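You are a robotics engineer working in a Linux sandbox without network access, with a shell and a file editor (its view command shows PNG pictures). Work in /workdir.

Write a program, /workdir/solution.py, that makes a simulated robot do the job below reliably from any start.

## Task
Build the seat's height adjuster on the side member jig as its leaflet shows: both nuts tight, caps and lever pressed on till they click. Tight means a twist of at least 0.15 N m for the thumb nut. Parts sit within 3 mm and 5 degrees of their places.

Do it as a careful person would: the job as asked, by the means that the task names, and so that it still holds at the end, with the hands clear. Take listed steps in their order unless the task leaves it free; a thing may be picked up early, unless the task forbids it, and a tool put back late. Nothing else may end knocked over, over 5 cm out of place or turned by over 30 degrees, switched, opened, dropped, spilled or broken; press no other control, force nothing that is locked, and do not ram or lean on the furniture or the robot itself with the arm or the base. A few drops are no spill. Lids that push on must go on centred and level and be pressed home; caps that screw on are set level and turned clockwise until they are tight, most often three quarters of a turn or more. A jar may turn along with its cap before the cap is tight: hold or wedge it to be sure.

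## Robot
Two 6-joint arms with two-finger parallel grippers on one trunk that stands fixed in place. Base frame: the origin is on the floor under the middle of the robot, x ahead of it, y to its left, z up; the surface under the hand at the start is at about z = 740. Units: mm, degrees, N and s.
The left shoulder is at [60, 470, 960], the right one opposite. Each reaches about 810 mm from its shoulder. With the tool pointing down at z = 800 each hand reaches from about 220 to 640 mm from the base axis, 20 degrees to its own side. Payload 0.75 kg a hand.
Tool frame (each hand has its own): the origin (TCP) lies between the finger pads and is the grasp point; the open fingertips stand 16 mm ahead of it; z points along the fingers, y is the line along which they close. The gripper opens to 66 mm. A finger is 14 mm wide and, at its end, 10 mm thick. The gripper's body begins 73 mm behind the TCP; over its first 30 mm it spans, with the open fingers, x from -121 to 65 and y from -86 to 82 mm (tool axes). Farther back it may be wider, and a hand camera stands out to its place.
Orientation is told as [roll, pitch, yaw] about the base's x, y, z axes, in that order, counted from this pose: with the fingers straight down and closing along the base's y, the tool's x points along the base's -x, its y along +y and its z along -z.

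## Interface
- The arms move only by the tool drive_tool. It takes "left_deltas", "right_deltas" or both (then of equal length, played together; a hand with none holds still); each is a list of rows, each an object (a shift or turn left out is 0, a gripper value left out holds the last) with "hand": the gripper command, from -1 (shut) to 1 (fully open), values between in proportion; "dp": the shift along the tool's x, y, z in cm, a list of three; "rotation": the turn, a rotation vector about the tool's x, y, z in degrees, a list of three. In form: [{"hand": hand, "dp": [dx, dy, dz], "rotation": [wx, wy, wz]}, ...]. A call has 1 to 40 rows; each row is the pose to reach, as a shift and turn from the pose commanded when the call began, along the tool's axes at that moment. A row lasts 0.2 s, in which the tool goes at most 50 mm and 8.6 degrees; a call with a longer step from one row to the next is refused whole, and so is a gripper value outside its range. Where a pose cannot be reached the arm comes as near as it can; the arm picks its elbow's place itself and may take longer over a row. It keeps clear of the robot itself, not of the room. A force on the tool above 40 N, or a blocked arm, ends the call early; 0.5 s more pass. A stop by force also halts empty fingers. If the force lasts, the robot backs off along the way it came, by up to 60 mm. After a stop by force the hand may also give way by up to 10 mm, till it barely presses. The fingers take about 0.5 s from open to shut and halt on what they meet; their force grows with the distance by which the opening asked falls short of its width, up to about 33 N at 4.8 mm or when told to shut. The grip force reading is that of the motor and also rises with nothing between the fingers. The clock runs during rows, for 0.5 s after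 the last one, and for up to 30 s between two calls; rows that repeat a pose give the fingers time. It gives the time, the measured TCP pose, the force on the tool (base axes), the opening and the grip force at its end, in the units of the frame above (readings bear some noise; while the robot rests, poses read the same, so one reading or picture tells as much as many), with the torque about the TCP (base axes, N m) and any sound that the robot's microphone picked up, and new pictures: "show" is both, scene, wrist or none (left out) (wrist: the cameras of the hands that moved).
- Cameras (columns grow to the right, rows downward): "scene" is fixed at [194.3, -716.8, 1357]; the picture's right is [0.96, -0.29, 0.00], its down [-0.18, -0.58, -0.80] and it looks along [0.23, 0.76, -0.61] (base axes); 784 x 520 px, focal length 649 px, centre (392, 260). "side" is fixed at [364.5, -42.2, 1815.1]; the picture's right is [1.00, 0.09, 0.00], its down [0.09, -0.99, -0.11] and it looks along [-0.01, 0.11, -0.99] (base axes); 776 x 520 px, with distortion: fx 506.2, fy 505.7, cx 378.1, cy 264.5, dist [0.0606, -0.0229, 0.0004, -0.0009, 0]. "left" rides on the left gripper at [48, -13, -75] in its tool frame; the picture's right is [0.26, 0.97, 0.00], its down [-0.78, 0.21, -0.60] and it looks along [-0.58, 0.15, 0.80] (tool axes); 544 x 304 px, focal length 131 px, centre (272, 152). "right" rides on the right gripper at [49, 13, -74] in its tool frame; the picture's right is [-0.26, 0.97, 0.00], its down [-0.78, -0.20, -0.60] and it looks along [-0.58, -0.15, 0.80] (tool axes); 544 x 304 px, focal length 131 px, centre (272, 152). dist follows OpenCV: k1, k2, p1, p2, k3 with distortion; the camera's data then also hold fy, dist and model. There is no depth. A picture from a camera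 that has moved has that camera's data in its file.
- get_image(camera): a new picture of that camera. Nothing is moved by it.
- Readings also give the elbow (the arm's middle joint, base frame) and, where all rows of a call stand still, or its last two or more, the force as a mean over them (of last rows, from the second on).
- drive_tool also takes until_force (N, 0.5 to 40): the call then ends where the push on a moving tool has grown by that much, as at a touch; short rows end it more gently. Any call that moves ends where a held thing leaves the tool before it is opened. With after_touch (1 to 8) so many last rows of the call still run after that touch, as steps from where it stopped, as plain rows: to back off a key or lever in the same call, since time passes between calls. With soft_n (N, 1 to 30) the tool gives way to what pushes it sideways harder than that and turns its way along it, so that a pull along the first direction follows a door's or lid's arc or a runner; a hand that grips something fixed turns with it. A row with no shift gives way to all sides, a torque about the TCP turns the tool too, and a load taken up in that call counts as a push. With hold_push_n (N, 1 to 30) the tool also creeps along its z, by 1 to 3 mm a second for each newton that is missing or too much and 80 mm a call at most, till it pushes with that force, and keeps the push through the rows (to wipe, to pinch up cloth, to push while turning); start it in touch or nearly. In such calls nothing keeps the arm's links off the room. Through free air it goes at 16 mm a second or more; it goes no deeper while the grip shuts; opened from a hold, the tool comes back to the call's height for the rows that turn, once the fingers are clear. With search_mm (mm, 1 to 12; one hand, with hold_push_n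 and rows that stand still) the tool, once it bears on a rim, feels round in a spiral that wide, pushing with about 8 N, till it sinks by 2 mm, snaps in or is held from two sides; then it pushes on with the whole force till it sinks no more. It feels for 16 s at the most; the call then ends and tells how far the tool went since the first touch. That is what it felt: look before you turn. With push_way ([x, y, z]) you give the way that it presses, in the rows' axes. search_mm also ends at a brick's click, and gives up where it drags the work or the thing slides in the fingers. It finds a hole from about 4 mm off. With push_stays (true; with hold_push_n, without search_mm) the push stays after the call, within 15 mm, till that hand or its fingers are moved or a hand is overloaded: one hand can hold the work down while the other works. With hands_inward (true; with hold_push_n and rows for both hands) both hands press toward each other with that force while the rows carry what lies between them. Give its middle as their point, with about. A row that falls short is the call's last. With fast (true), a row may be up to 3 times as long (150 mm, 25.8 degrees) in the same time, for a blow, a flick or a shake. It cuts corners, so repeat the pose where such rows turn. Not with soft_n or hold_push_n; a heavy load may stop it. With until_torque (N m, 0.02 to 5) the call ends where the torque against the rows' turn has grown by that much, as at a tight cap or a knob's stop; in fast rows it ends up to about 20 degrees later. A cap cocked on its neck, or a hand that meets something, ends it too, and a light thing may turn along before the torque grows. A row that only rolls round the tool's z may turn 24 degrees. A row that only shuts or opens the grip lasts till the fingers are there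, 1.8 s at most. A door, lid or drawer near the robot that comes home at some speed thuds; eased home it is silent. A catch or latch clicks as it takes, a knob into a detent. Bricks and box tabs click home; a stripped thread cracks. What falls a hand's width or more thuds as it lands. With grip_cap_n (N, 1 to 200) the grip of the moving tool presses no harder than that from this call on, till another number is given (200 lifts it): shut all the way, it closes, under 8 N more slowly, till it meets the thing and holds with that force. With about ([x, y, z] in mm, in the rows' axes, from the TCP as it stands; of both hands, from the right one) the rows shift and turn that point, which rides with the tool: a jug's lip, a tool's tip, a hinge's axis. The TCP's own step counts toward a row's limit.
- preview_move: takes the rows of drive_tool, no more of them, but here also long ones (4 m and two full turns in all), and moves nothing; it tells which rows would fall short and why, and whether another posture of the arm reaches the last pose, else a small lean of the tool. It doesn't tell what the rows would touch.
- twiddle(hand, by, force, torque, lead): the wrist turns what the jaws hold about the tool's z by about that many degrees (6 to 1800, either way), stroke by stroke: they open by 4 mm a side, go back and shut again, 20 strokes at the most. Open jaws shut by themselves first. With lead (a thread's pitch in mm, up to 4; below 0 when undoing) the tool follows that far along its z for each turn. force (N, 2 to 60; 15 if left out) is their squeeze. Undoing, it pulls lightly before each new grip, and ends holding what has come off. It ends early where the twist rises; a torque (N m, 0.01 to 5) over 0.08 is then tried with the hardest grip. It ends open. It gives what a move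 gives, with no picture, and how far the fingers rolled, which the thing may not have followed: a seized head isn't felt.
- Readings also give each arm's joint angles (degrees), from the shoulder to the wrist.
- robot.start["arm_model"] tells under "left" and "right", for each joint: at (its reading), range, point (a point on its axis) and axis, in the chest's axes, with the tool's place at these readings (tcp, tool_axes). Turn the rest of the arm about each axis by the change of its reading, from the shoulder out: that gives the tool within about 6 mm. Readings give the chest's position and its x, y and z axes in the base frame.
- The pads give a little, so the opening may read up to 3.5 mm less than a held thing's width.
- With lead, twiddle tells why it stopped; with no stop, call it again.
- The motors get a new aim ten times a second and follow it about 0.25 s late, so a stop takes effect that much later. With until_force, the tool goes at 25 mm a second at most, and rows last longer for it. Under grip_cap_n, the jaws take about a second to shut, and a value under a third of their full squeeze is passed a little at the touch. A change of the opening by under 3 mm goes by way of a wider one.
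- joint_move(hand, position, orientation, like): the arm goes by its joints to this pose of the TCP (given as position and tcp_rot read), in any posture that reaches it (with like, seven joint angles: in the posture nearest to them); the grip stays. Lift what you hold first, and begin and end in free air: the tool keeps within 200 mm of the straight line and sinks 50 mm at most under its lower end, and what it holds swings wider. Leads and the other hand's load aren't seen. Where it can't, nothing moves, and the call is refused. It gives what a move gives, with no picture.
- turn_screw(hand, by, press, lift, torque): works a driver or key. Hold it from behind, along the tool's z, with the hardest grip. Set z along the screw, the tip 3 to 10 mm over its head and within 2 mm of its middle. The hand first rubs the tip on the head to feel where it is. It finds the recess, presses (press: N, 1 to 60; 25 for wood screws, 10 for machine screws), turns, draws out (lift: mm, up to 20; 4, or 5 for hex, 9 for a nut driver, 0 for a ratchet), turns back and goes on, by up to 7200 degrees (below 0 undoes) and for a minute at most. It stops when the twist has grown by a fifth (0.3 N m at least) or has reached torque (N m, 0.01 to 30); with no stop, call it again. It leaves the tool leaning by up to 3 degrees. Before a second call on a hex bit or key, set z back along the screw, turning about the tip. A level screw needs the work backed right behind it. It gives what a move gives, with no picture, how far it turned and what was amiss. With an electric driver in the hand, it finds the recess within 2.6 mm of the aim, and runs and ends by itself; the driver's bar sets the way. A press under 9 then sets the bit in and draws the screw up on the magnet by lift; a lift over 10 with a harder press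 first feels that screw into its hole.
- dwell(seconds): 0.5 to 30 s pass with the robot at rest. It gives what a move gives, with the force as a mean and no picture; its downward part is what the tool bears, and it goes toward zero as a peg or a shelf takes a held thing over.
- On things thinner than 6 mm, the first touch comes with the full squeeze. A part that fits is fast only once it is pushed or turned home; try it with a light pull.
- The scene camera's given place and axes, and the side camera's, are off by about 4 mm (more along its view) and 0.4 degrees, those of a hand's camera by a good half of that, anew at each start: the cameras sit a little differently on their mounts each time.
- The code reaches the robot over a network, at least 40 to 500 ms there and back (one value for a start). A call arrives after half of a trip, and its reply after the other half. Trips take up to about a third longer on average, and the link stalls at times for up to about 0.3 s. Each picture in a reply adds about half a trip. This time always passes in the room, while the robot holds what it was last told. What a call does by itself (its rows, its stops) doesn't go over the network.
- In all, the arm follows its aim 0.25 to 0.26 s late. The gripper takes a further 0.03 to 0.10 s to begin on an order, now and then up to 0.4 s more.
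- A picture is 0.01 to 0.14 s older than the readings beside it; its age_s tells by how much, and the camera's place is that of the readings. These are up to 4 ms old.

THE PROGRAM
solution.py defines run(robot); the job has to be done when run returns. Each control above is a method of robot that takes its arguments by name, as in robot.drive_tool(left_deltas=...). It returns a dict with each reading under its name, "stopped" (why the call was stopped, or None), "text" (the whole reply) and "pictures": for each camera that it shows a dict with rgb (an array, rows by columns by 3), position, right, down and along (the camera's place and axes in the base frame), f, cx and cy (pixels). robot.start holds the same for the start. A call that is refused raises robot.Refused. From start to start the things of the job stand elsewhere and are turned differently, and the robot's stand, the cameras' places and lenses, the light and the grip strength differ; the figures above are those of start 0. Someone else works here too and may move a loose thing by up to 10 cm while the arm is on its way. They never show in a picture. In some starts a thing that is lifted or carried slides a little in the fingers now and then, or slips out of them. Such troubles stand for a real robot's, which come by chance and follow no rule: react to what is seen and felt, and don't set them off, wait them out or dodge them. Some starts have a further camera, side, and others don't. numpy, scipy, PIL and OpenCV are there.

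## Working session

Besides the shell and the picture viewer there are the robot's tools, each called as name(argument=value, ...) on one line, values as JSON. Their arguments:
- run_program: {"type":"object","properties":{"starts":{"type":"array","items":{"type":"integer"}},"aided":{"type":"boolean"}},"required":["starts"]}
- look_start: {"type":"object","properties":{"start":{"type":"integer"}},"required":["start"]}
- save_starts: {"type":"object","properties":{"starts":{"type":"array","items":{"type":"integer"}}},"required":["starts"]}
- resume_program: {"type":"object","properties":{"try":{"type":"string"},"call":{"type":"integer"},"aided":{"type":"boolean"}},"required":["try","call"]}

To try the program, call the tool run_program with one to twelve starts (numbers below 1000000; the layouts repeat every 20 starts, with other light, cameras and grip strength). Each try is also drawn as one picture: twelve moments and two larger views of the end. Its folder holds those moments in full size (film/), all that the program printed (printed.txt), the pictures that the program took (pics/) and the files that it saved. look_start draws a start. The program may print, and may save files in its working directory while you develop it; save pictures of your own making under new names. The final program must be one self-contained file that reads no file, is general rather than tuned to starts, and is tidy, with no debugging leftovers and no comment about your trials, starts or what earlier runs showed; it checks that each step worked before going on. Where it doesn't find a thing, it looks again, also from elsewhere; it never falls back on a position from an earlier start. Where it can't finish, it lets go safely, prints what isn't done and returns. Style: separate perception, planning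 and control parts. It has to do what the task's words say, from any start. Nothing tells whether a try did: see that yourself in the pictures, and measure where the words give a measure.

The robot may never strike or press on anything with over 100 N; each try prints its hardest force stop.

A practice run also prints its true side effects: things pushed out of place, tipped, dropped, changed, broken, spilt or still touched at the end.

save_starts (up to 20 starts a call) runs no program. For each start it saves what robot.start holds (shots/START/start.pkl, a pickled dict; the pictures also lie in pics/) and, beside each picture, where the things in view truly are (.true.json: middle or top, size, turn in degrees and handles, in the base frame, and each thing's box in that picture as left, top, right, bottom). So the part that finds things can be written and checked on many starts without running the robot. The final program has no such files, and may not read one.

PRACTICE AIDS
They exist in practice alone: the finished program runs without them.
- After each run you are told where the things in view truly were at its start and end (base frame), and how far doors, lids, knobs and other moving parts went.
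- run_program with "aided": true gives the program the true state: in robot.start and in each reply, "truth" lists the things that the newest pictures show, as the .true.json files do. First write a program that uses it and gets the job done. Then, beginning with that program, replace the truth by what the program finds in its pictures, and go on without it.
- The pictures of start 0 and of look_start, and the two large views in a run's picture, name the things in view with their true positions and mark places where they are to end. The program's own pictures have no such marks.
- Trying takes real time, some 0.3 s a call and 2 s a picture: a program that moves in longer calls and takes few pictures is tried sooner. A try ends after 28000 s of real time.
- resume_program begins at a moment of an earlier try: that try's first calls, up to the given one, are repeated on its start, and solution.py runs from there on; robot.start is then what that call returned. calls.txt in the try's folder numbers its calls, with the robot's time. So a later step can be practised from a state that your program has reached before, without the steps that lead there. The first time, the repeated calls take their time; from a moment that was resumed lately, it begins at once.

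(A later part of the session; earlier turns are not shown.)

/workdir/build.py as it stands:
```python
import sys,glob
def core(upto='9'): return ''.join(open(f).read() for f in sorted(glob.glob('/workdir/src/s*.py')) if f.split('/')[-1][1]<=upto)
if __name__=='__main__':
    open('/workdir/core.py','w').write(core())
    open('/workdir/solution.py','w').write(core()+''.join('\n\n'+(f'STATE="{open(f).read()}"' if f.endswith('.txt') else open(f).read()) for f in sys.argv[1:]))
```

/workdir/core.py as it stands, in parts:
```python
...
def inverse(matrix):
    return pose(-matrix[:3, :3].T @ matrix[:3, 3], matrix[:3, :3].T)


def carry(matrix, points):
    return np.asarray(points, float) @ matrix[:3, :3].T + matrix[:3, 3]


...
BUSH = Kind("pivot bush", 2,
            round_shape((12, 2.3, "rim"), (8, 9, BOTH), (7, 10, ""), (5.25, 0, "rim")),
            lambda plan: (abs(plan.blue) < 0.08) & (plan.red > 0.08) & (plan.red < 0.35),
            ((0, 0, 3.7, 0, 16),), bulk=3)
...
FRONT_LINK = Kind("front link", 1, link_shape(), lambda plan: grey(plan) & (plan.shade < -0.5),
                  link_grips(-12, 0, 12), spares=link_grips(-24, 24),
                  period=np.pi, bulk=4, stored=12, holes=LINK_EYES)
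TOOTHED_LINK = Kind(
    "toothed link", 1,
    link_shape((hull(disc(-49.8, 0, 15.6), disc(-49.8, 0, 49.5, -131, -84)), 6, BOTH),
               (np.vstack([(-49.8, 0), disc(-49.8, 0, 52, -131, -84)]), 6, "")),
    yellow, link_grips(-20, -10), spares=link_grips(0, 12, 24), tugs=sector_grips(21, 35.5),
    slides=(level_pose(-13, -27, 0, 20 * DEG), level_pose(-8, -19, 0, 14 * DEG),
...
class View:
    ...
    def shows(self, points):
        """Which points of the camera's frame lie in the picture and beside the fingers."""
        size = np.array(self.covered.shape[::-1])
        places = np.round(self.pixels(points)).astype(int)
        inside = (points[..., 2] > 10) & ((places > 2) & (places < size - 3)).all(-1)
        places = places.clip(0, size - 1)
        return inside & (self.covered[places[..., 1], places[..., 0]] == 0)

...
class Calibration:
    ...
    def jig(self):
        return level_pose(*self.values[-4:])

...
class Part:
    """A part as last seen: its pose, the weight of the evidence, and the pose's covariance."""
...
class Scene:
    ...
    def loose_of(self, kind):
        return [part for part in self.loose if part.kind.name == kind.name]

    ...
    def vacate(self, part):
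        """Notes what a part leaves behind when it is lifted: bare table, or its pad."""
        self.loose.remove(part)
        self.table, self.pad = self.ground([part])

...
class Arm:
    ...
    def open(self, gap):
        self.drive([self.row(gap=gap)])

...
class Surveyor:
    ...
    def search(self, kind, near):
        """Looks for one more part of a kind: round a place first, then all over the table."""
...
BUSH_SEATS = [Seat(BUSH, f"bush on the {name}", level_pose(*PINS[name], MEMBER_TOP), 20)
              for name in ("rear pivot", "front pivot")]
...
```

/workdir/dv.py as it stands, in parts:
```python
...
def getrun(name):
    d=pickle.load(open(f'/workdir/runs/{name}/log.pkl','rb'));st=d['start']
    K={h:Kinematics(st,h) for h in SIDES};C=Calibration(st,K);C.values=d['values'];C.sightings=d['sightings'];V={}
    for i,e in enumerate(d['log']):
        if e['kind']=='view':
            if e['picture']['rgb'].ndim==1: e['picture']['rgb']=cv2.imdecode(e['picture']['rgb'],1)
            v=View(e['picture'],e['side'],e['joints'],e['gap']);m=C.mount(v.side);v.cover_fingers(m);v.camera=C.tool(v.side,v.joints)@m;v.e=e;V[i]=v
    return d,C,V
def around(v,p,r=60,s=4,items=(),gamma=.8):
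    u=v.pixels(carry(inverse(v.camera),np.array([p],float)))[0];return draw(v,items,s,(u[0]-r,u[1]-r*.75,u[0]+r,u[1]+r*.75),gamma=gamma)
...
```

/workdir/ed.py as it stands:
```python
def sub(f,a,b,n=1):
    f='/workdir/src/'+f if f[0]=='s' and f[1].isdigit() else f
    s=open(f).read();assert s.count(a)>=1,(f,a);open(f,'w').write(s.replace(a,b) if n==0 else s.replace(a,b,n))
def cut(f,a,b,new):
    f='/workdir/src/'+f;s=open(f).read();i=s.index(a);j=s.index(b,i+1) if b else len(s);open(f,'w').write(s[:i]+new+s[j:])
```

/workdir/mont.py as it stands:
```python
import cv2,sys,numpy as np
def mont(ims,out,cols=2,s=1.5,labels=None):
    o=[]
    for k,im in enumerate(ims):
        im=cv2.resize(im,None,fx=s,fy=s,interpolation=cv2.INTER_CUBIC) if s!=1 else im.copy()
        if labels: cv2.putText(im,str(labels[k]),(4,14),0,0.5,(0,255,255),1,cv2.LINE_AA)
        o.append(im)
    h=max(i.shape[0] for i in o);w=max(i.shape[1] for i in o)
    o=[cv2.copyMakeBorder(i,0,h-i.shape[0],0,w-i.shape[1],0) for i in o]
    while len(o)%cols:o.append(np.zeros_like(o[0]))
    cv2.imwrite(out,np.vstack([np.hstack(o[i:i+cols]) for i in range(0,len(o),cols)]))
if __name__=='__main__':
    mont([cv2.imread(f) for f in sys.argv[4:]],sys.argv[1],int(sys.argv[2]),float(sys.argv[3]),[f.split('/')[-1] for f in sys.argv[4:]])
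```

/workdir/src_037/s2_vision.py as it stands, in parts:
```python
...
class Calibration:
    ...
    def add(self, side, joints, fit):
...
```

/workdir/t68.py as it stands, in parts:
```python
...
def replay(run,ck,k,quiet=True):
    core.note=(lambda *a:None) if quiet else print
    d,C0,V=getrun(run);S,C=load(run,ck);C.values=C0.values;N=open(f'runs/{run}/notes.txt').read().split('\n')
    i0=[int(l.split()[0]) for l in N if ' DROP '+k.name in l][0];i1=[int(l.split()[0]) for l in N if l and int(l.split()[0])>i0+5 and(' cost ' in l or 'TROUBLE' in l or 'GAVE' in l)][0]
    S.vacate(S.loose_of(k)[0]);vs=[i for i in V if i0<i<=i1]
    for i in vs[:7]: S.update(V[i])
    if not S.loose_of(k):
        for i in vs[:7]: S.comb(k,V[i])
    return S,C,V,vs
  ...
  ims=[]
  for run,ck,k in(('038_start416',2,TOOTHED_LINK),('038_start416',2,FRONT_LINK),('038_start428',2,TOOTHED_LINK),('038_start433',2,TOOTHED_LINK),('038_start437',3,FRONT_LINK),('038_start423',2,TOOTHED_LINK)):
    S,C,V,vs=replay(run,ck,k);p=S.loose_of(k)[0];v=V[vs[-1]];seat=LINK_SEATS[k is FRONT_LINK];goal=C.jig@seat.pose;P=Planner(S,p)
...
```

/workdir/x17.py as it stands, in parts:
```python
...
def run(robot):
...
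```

View /workdir/v/a.png

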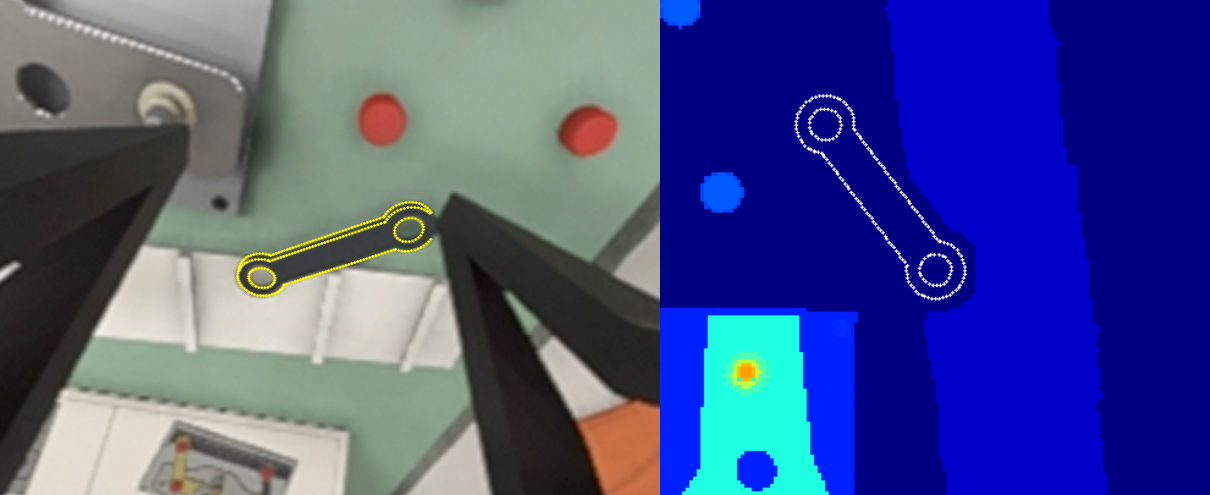

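```bash
cd /workdir && python3 - <<'EOF'
from ed import *
sub('t68.py',"    S.vacate(S.loose_of(k)[0]);vs","    [S.vacate(p) for p in S.loose_of(k)];vs")
sub('t68.py',"('038_start416',2,TOOTHED_LINK),('038_start416',2,FRONT_LINK),('038_start428',2,TOOTHED_LINK),('038_start433',2,TOOTHED_LINK),('038_start437',3,FRONT_LINK),('038_start423',2,TOOTHED_LINK)","('038_start416',1,TOOTHED_LINK),('038_start416',2,FRONT_LINK),('038_start428',1,TOOTHED_LINK),('038_start433',1,TOOTHED_LINK),('038_start437',3,FRONT_LINK),('038_start423',1,TOOTHED_LINK)")
sub('t68.py',"    [S.vacate","    if ck==1: S.mounted=[Part(BUSH,C.jig@s.pose) for s in BUSH_SEATS];[S.vacate(p) for p in S.loose_of(BUSH)]\n    [S.vacate")
EOF
python3 t68.py | sed 's/np.float64//g'
```

```text
038_start416 toothed link [118.63 -85.22  -0.09] yaw -55.818776336633164 [0. 0.] 0.21247973305801623 [((5.6), (inf), (inf)), ((inf), (inf), (0.1))] inf
038_start416 front link [ 26.9  139.74   0.65] yaw 29.83731537537981 [12.46  2.2 ] 0.9154929577464789 [((0.2), (inf), (0.0)), ((18.4), (inf), (5.7))] inf
038_start428 toothed link [ 69.11 -85.48  14.41] yaw -97.70513780453689 [5.9 1.5] 1.0 [((0.5), (inf), (4.6)), ((0.7), (inf), (0.1))] inf
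038_start433 toothed link [  8.34 -61.25  12.1 ] yaw -142.458996849805 [-14.08  -0.26] 1.0 [((0.3), (inf), (3.3)), ((0.1), (inf), (0.1))] inf
038_start437 front link [ 91.99 134.84   0.69] yaw 130.57214043126754 [-0.01 -0.01] 0.34135361726946384 [((1.1), (inf), (3.5)), ((inf), (inf), (-0.0))] inf
038_start423 toothed link [122.13  38.88  12.02] yaw -72.53880650948074 [ 0.01 -0.  ] 0.37509694386062825 [((1.9), (2.0), (inf)), ((19.0), (21.0), (0.1))] 14.526106044001056
```

View /workdir/v/a.png

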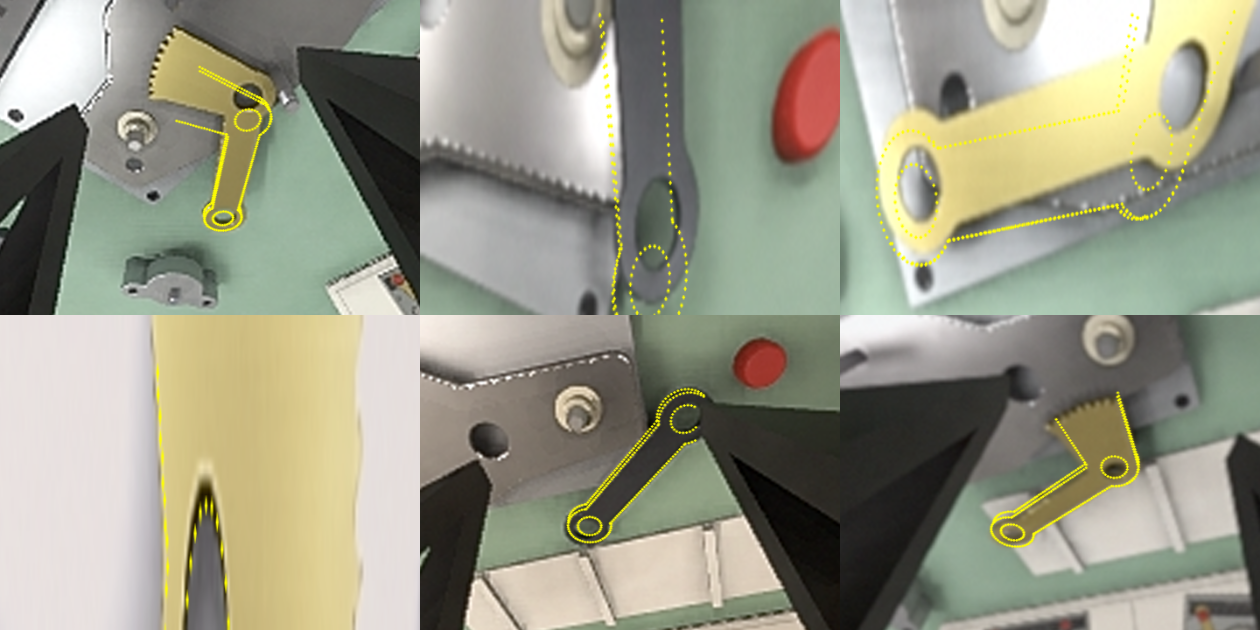

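```bash
cd /workdir && cat > t69.py <<'EOF'
from dv import *
ims=[]
for run,name,at in(('038_start423','ratchet',(536,-156,767)),('038_start422','ratchet',(479,15,766)),('038_start425','ratchet',(402,26,800)),('038_start437','ratchet',(494,-294,760)),('038_start431','height',(452,145,795)),('038_start423','toothed',(500,44,754))):
    d,C,V=getrun(run);N=open(f'runs/{run}/notes.txt').read().split('\n');i0=[int(l.split()[0]) for l in N if ' DROP '+name in l][0]+(60 if name=='toothed' else 0)
    at=np.array(at,float)-(0,0,0);c=[]
    for i,v in V.items():
        p=carry(inverse(v.camera),at[None]);
        if i>i0 and v.shows(p)[0] and p[0,2]>50: c.append((np.linalg.norm(p)*(1+np.linalg.norm(p[0,:2])/p[0,2]),i))
    c.sort()
    for _,i in (c[0],c[min(4,len(c)-1)]):
        v=V[i];r=70*131/np.linalg.norm(at-v.camera[:3,3])*(1.3 if name!='ratchet' else 1);im=cv2.resize(around(v,at,r,4),(320,240));cv2.putText(im,run[-3:]+' '+str(i),(5,20),0,.6,(0,255,0),2);ims.append(im)
cv2.imwrite('v/a.png',np.vstack([np.hstack(ims[i:i+4]) for i in(0,4,8)]))
EOF
python3 t69.py
```

```text
(no output)
```

View /workdir/v/a.png

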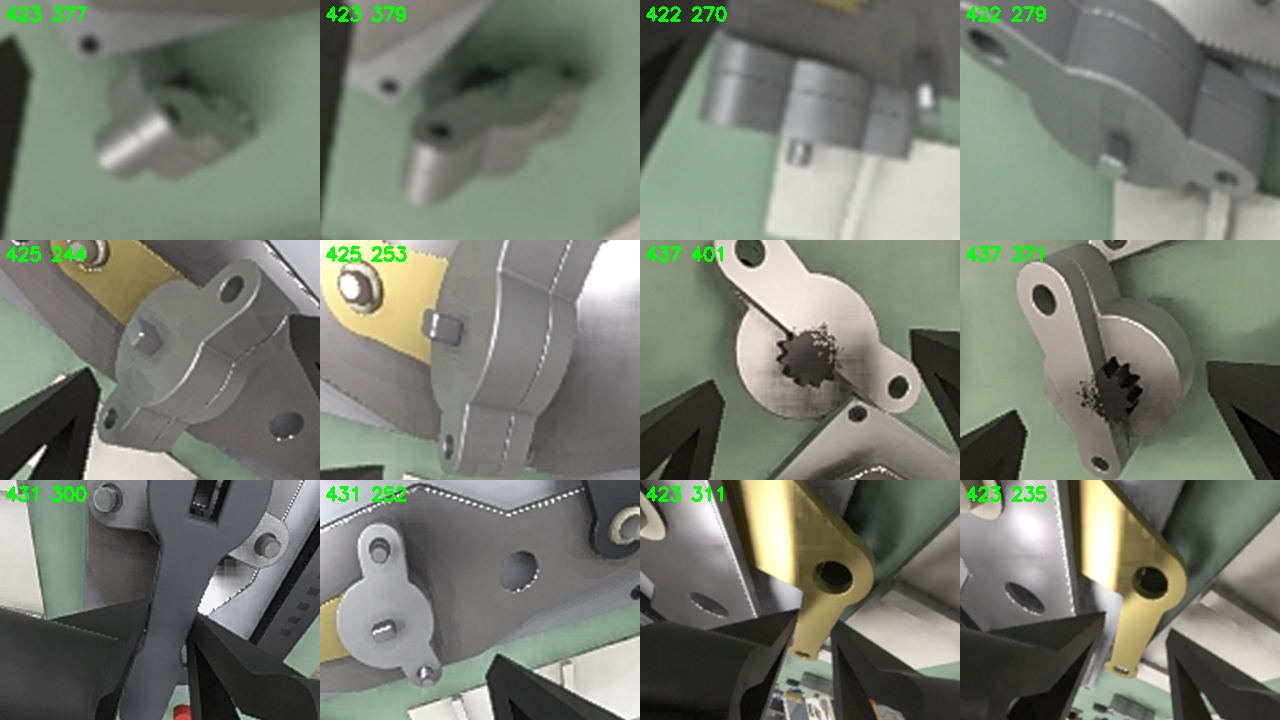

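```bash
cd /workdir && cat > t70.py <<'EOF'
import glob,sys,re,collections
N=collections.Counter();D=collections.defaultdict(list);SL=collections.defaultdict(list)
for f in sorted(glob.glob('runs/02[0-9]*')+glob.glob('runs/03[0-8]*')+glob.glob('runs/04*')):
    try: L=[l for l in open(f+'/notes.txt').read().split('\n') if l and l.split()[1] not in('drift','jig','track')]
    except: continue
    key=None
    for i,l in enumerate(L):
        if ' cost ' in l:
            w=re.search(r' w ([\d.]+)',l);key=(l.split()[1],w and w.group(1));new=True;tilt=re.search(r'tilt ([\d.]+)',l).group(1)[:2]
        if ' route ' in l and key and new:
            N[key]+=1;new=False;nx=L[i+1] if i+1<len(L) else ''
            if 'left the tool' in nx: D[key].append(f[5:8]+'_'+f[14:]+' t'+tilt+' row'+(re.search(r'row (\d+)',nx) or [0,'?'])[1])
            for m in L[i+1:i+3]:
                if 'SLID?' in m:
                    v=[float(x) for x in re.findall(r'-?[\d.]+',m)][1:]
                    if v[2]>max(v[1]+.12,.5): SL[key].append(f[5:8]+'_'+f[14:]+str([round(x) for x in v[3:]]).replace(' ',''))
for k in sorted(N,key=str): print(k,N[k],'OUT',len(D[k]),D[k],'SLID',len(SL[k]),SL[k])
EOF
python3 t70.py
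```

```text
('bush', '16.0') 98 OUT 0 [] SLID 8 ['034_413[-2,-1,5,-1,2,0]', '036_403[-2,0,-1,-1,-1,0]', '036_412[-5,1,4,0,7,0]', '036_412[-4,1,5,0,2,0]', '036_412[-4,1,4,0,2,0]', '037_416[-1,0,1,0,0,0]', '038_420[3,0,-1,-1,-2,0]', '038_428[0,0,-1,1,-7,0]']
('bush', None) 48 OUT 0 [] SLID 4 ['025_315[-1,-1,1,1,-4,0]', '025_336[1,-2,2,0,26,0]', '029_308[4,0,-3,-1,-7,0]', '029_315[-1,-1,1,0,2,0]']
('cap', '24.0') 81 OUT 0 [] SLID 1 ['034_404[-1,0,2,-1,-7,0]']
('cap', None) 91 OUT 0 [] SLID 0 []
('front', '22.0') 36 OUT 1 ['037_416 t3. row18'] SLID 0 []
('front', None) 22 OUT 0 [] SLID 3 ['025_321[-1,0,-8,0,-1,0]', '025_336[0,0,-5,-1,1,0]', '029_309[0,0,-4,0,-6,0]']
('hub', '26.0') 19 OUT 0 [] SLID 1 ['034_400[-3,0,-1,0,1,0]']
('hub', None) 16 OUT 0 [] SLID 0 []
('lever', '19.0') 32 OUT 1 ['037_424 t0. row17'] SLID 0 []
('lever', '37.6') 3 OUT 0 [] SLID 0 []
('lever', None) 19 OUT 0 [] SLID 1 ['029_321[2,-1,-3,0,-1,0]']
('nut', '21.5') 49 OUT 1 ['034_413 t0. row8'] SLID 0 []
('nut', None) 43 OUT 2 ['025_326 t6. row8', '029_313 t12 row11'] SLID 0 []
('ratchet', '12.0') 1 OUT 0 [] SLID 0 []
('ratchet', '53.0') 28 OUT 2 ['034_400 t24 row9', '034_400 t24 row10'] SLID 0 []
('ratchet', '8.0') 6 OUT 0 [] SLID 0 []
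('ratchet', None) 23 OUT 0 [] SLID 0 []
('toothed', '22.0') 64 OUT 8 ['036_416 t12 row9', '036_419 t24 row9', '037_427 t6. row26', '037_434 t35 row12', '038_423 t25 row5', '038_423 t25 row7', '038_423 t30 row5', '038_423 t30 row5'] SLID 0 []
('toothed', '35.5') 17 OUT 8 ['034_403 t30 row11', '034_403 t24 row6', '034_403 t15 row7', '034_406 t15 row13', '034_415 t35 row9', '034_415 t24 row9', '034_415 t10 row6', '034_415 t9. row13'] SLID 2 ['034_408[0,-1,-2,-4,1,0]', '034_411[-1,0,-8,-6,3,2]']
('toothed', None) 26 OUT 3 ['025_324 t24 row13', '029_310 t35 row12', '029_319 t35 row12'] SLID 1 ['025_336[0,4,-6,-6,2,1]']
```

```bash
cd /workdir && python3 - <<'EOF'
import glob,collections,numpy as np
D=collections.defaultdict(list)
for f in sorted(glob.glob('runs/03[78]*')):
    L=[l for l in open(f+'/notes.txt').read().split('\n') if l and l.split()[1] not in('drift','jig','review')];dropped=set()
    for i,l in enumerate(L):
        if ' DROP ' in l or 'left the tool' in l: dropped.add(k)
        if ' cost ' in l:
            k=l.split()[1]
            if i+1<len(L) and ' track ' in L[i+1] and k in('toothed','front','ratchet','lever'):
                t=L[i+1].split();j=t.index('True') if 'True' in t else t.index('False');D[k,f[5:8],k in dropped].append((float(t[j+1]),float(t[j+2])))
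for k in sorted(D): a=np.array(D[k]);print(k,np.sort(a[:,0]),'sight',np.sort(a[:,1])[:4])
EOF
sed -n '/^class View/,$p' src/s2_vision.py | sed -n 1,135p
```

```text
('front', '037', False) [0.71 0.81 0.83 0.88 0.89 0.91 0.92 0.93 0.94 0.94 0.94 0.96 0.96 0.98] sight [0.45 0.54 0.54 0.55]
('front', '038', False) [0.89 0.9  0.92 0.93 0.94 0.94 0.95 0.95 0.96 0.96] sight [0.52 0.54 0.55 0.65]
('front', '038', True) [0.56 0.86 0.87 0.88 0.89 0.92 0.93] sight [0.39 0.68 0.68 0.68]
('lever', '037', False) [0.61 0.77 0.79 0.79 0.82 0.83 0.83 0.84 0.84 0.85 0.85 0.86 0.86 0.86
 0.87 0.89 0.91 0.91] sight [0.5  0.5  0.58 0.63]
('lever', '037', True) [0.88] sight [0.7]
('lever', '038', False) [0.88 0.92 0.93] sight [0.46 0.61 0.71]
('lever', '038', True) [0.49 0.55 0.58 0.62 0.63 0.66 0.78 0.88] sight [0.41 0.41 0.42 0.46]
('ratchet', '037', False) [0.63 0.63 0.89 0.9  0.9  0.91 0.92 0.93 0.93 0.93 0.93 0.94 0.95] sight [0.54 0.59 0.62 0.65]
('ratchet', '038', False) [0.85 0.87 0.88 0.88 0.89 0.89 0.89 0.89 0.89 0.89 0.89 0.9  0.9  0.9
 0.9  0.9  0.91 0.91 0.91 0.92 0.92 0.92 0.92 0.92 0.92 0.93 0.93 0.95
 0.95 0.96 0.98 0.98 0.99] sight [0.47 0.47 0.51 0.58]
('ratchet', '038', True) [0.55 0.59 0.61 0.64 0.65 0.66 0.67 0.68 0.69 0.7  0.7  0.77 0.88 0.9
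 0.91 0.92 0.92 0.92 0.92 0.93 0.93 0.93 0.93 0.93 0.94 0.94 0.94 0.94
 0.94 0.94 0.94 0.94 0.95 0.95 0.95 0.95 0.95 0.95 0.95 0.95 0.95 0.95
 0.95 0.96 0.96 0.96 0.96 0.96 0.96 0.97 0.97 0.97 0.97 0.97 0.97 0.97
 0.99] sight [0.65 0.65 0.66 0.66]
('toothed', '037', False) [0.78 0.78 0.84 0.84 0.84 0.85 0.85 0.86 0.87 0.87 0.89 0.9  0.91 0.92
 0.92 0.92 0.92 0.93 0.94 0.94 0.95 0.95 0.95 0.96 0.97 0.97] sight [0.41 0.41 0.43 0.43]
('toothed', '037', True) [0.81 0.95 0.99 0.99] sight [0.4  0.44 0.48 0.51]
('toothed', '038', False) [0.78 0.85 0.87 0.93 0.94 0.95 0.95 0.95 0.95 0.95 0.95 0.96 0.96 0.97] sight [0.41 0.44 0.5  0.51]
('toothed', '038', True) [0.65 0.65 0.67 0.69 0.82 0.84 0.88 0.89 0.9  0.9  0.9  0.92 0.92 0.94
 0.94 0.96 0.98] sight [0.33 0.42 0.44 0.45]
class View:
    """A hand camera's picture, with the joints that were read beside it."""
    EDGE_NOISE = 0.6

    def __init__(self, picture, side, joints, gap):
        self.rgb, self.side, self.joints, self.gap = picture["rgb"], side, joints, gap
        self.focal = picture["f"]
        self.centre = np.array([picture["cx"], picture["cy"]]) - 0.5
        red, green, blue = np.moveaxis(self.rgb.astype(np.float32), 2, 0)
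        self.channels = np.dstack([0.3 * red + 0.59 * green + 0.11 * blue,
                                   0.7 * (red - green), 0.5 * (blue - green)])
        self.covered = np.zeros(self.rgb.shape[:2], np.uint8)
        self.camera = None

    @cached_property
    def colours(self):
        """Logarithms relative to the green table's: shade, and tints toward red and blue."""
        red, green, blue = np.moveaxis(np.log(self.rgb.astype(np.float32) + 4), 2, 0)
        colours = np.dstack([green, red - green, blue - green])
        samples = colours[::3, ::3][(self.covered[::3, ::3] == 0) & (green[::3, ::3] > 4)]
        greenness = -samples[:, 1] - samples[:, 2]
        table = (greenness > 0.18) & (greenness < 0.5) & (samples[:, 1] < 0.08)
        return colours - np.median(samples[table] if table.any() else samples, axis=0)

    @cached_property
    def brass(self):
        """This view with only the outlines of yellow things, without their glints."""
        yellowness = np.clip(-self.colours[..., 2], 0.15, 0.45).astype(np.float32)
        yellowness = cv2.morphologyEx(yellowness, cv2.MORPH_CLOSE, np.ones((3, 3)))
        view = copy(self)
        view.channels = np.dstack([133 * cv2.GaussianBlur(yellowness, (0, 0), 0.7)] * 3)
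        return view

    def colours_at(self, pixels):
        return cv2.remap(self.colours, *np.moveaxis(pixels.astype(np.float32), 2, 0), cv2.INTER_LINEAR)

    def pixels(self, points):
        return self.focal * points[..., :2] / np.maximum(points[..., 2:], 3) + self.centre

    def cover_fingers(self, mount):
        for hull in Fingers(self.gap).hulls:
            corners = np.round(self.pixels(carry(inverse(mount), hull))).astype(np.int32)
            cv2.fillConvexPoly(self.covered, cv2.convexHull(corners), 1)
        self.covered = cv2.dilate(self.covered, np.ones((5, 5)))

    def shows(self, points):
        """Which points of the camera's frame lie in the picture and beside the fingers."""
        size = np.array(self.covered.shape[::-1])
        places = np.round(self.pixels(points)).astype(int)
        inside = (points[..., 2] > 10) & ((places > 2) & (places < size - 3)).all(-1)
        places = places.clip(0, size - 1)
        return inside & (self.covered[places[..., 1], places[..., 0]] == 0)

    def nearest_edges(self, places, normals, reach):
        """The way along each normal to the likeliest edge, and whether there is one."""
        steps = np.arange(-reach - 1, reach + 1.01, 0.5)
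        profile = 0
        for aside in (-1, 0, 1):
            line = (places + aside * normals[:, ::-1] * (-1, 1))[:, None]
            line = (line + normals[:, None] * steps[:, None]).astype(np.float32)
            profile = profile + cv2.remap(self.channels, line[..., 0], line[..., 1],
                                          cv2.INTER_CUBIC, borderMode=cv2.BORDER_REPLICATE) / 3
        slope = np.linalg.norm(profile[:, 2:] - profile[:, :-2], axis=2)
        before, here, after, steps = slope[:, :-2], slope[:, 1:-1], slope[:, 2:], steps[2:-2]
        score = np.minimum(here, 40) ** 0.7 * np.exp(-0.5 * (steps / (0.6 * reach)) ** 2)
        score *= (here >= after) & (here > before) & (here > 4)
        best = (np.arange(len(places)), score.argmax(1))
        bend = np.minimum(before[best] - 2 * here[best] + after[best], -1e-6)
        return steps[best[1]] + 0.25 * (before[best] - after[best]) / bend, score[best] > 0

    def visible(self, shape, at, others=()):
        if isinstance(shape, Fingers):
            return np.ones(len(shape.points), bool)
        keep = self.shows(points := carry(at, shape.points))
        for other, other_at in [(shape, at), *others]:
            back = inverse(other_at)
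            keep[keep] = ~other.hides(carry(back, points[keep]), back[:3, 3])
        return keep

    def fit(self, shape, expected, covariance, reaches=(4, 3, 2, 1.5), others=(), first=None):
        """Moves a shape from its expected pose onto the edges; others may hide it."""
        at, prior = expected if first is None else first, np.linalg.inv(covariance)
        for reach in reaches:
            keep = self.visible(shape, at, others)
            if keep.sum() < 8:
                return Fit(expected)
            points = shape.points[keep]
            places = self.pixels(carry(at, points))
            ways = unit(self.pixels(carry(at, points + 0.1 * shape.directions[keep])) - places)
            normals = ways[:, ::-1] * (1, -1)
            distances, found = self.nearest_edges(places, normals, reach)
            goals = (places * normals).sum(1) + distances
            for softness in (0.6, 0.35, 0.25, 0.25):
                seen = carry(at, points)
                flat = seen[:, :2] / seen[:, 2:]
                misses = goals - ((self.focal * flat + self.centre) * normals).sum(1)
                slopes = np.c_[normals, -(flat * normals).sum(1)] * self.focal / seen[:, 2:]
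                slopes = slopes @ at[:3, :3]
                slopes = np.c_[slopes, np.cross(points, slopes)]
                weights = found / (self.EDGE_NOISE * (1 + (misses / (softness * reach)) ** 2)) ** 2
                information = slopes.T @ (slopes * weights[:, None])
                pull = slopes.T @ (weights * misses)
                step = np.linalg.solve(information + prior,
                                       pull - prior @ twist_between(expected, at))
                at = twisted(at, step)
        agreement = (found & (abs(misses) < 0.7)).mean()
        return Fit(at, len(points), agreement, information, pull - information @ step)


class Calibration:
    """How the arms and their cameras truly stand, and where the jig is, from all views so far.

    For each arm: six joint offsets, the sag of shoulder and elbow, and the twist of the camera
    on its mount. For the jig: x, y, z and yaw.
    """
    ARM_SPREAD = np.r_[np.full(6, 2 * DEG), 0.5 * DEG, 0.5 * DEG, [2.0] * 3, [0.25 * DEG] * 3]
    JIG_SPREAD = np.array([200, 200, 0.3, 10 * DEG])
    UNMODELLED = spread(0.25, 0.07)

    def __init__(self, start, kinematics):
        self.kinematics = kinematics
        self.usual = np.r_[np.zeros(28), 390, 0, TABLE_Z, 0]
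        self.prior = np.diag(np.r_[self.ARM_SPREAD, self.ARM_SPREAD, self.JIG_SPREAD] ** -2.0)
        self.values, self.covariance = self.usual.copy(), np.linalg.inv(self.prior)
        self.sightings, self.mounts = [], {}
        for side in SIDES:
            picture = start["pictures"][side]
            axes = np.transpose([picture[name] for name in ("right", "down", "along")])
            axes = Rotation.from_matrix(read_pose(start, side)[:3, :3].T @ axes).as_matrix()
            self.mounts[side] = pose(CAMERA_PLACE[side], axes)

    @staticmethod
    def span(side):
        first = 14 * SIDES.index(side)
        return slice(first, first + 14)
```

```bash
cd /workdir && ls && wc -l src/*.py && cat build.py
```

```text
ba.py
base.py
build.py
cal8.pkl
core.py
creep.npy
dev.py
dv.py
e1.py
e10.py
e11.py
e12.py
e13.py
e14.py
e2.py
e3.py
e4.py
e5.py
e6.py
e7.py
e8.py
e9.py
ed.py
f.sh
fing.py
fing2.py
fitlib.py
fr1.py
jigfit.py
jigs.pkl
kin1.pkl
kin1.py
kin2.py
kin3.py
lay.py
mont.py
nt.sh
nuts.pkl
pfit.py
pics
pins.py
pins2.py
rect.py
runs
shots
solution.py
src
src_024
src_025
src_029
src_032
src_033
src_035
src_037
start0
t1.py
t10.out
t10.py
t10a.out
t11.py
t12.py
t13.py
t14.py
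t15.py
t16.py
t17.py
t18.py
t19.py
t2.py
t20.py
t21.py
t22.py
t23.py
t24.py
t25.py
t26.py
t27.py
t28.py
t29.py
t3.py
t30.py
t31.py
t32.py
t33.py
t34.py
t35.py
t36.py
t37.py
t38.py
t39.py
t4.py
t40.py
t41.py
t42.py
t43.py
t44.py
t45.py
t46.py
t47.py
t48.py
t49.py
t5.py
t50.py
t51.py
t52.py
t53.py
t54.py
t55.py
t56.py
t57.py
t58.py
t59.py
t6.py
t60.py
t61.py
t62.py
t63.py
t64.py
t65.py
t66.py
t67.py
t68.py
t69.py
t7.py
t70.py
t8.py
t9.py
v
x1.py
x10.py
x11.py
x12.py
x13.py
x14.py
x15.py
x16.py
x17.py
x2.py
x3.py
x4.py
x5.py
x6.py
x7.py
x8.py
x9.py
   153 src/s0_common.py
   300 src/s1_shapes.py
   213 src/s2_vision.py
   336 src/s3_find.py
   353 src/s4_plan.py
   281 src/s5_control.py
   109 src/s6_survey.py
   390 src/s7_hand.py
   142 src/s8_job.py
  2277 total
import sys,glob
def core(upto='9'): return ''.join(open(f).read() for f in sorted(glob.glob('/workdir/src/s*.py')) if f.split('/')[-1][1]<=upto)
if __name__=='__main__':
    open('/workdir/core.py','w').write(core())
    open('/workdir/solution.py','w').write(core()+''.join('\n\n'+(f'STATE="{open(f).read()}"' if f.endswith('.txt') else open(f).read()) for f in sys.argv[1:]))
```

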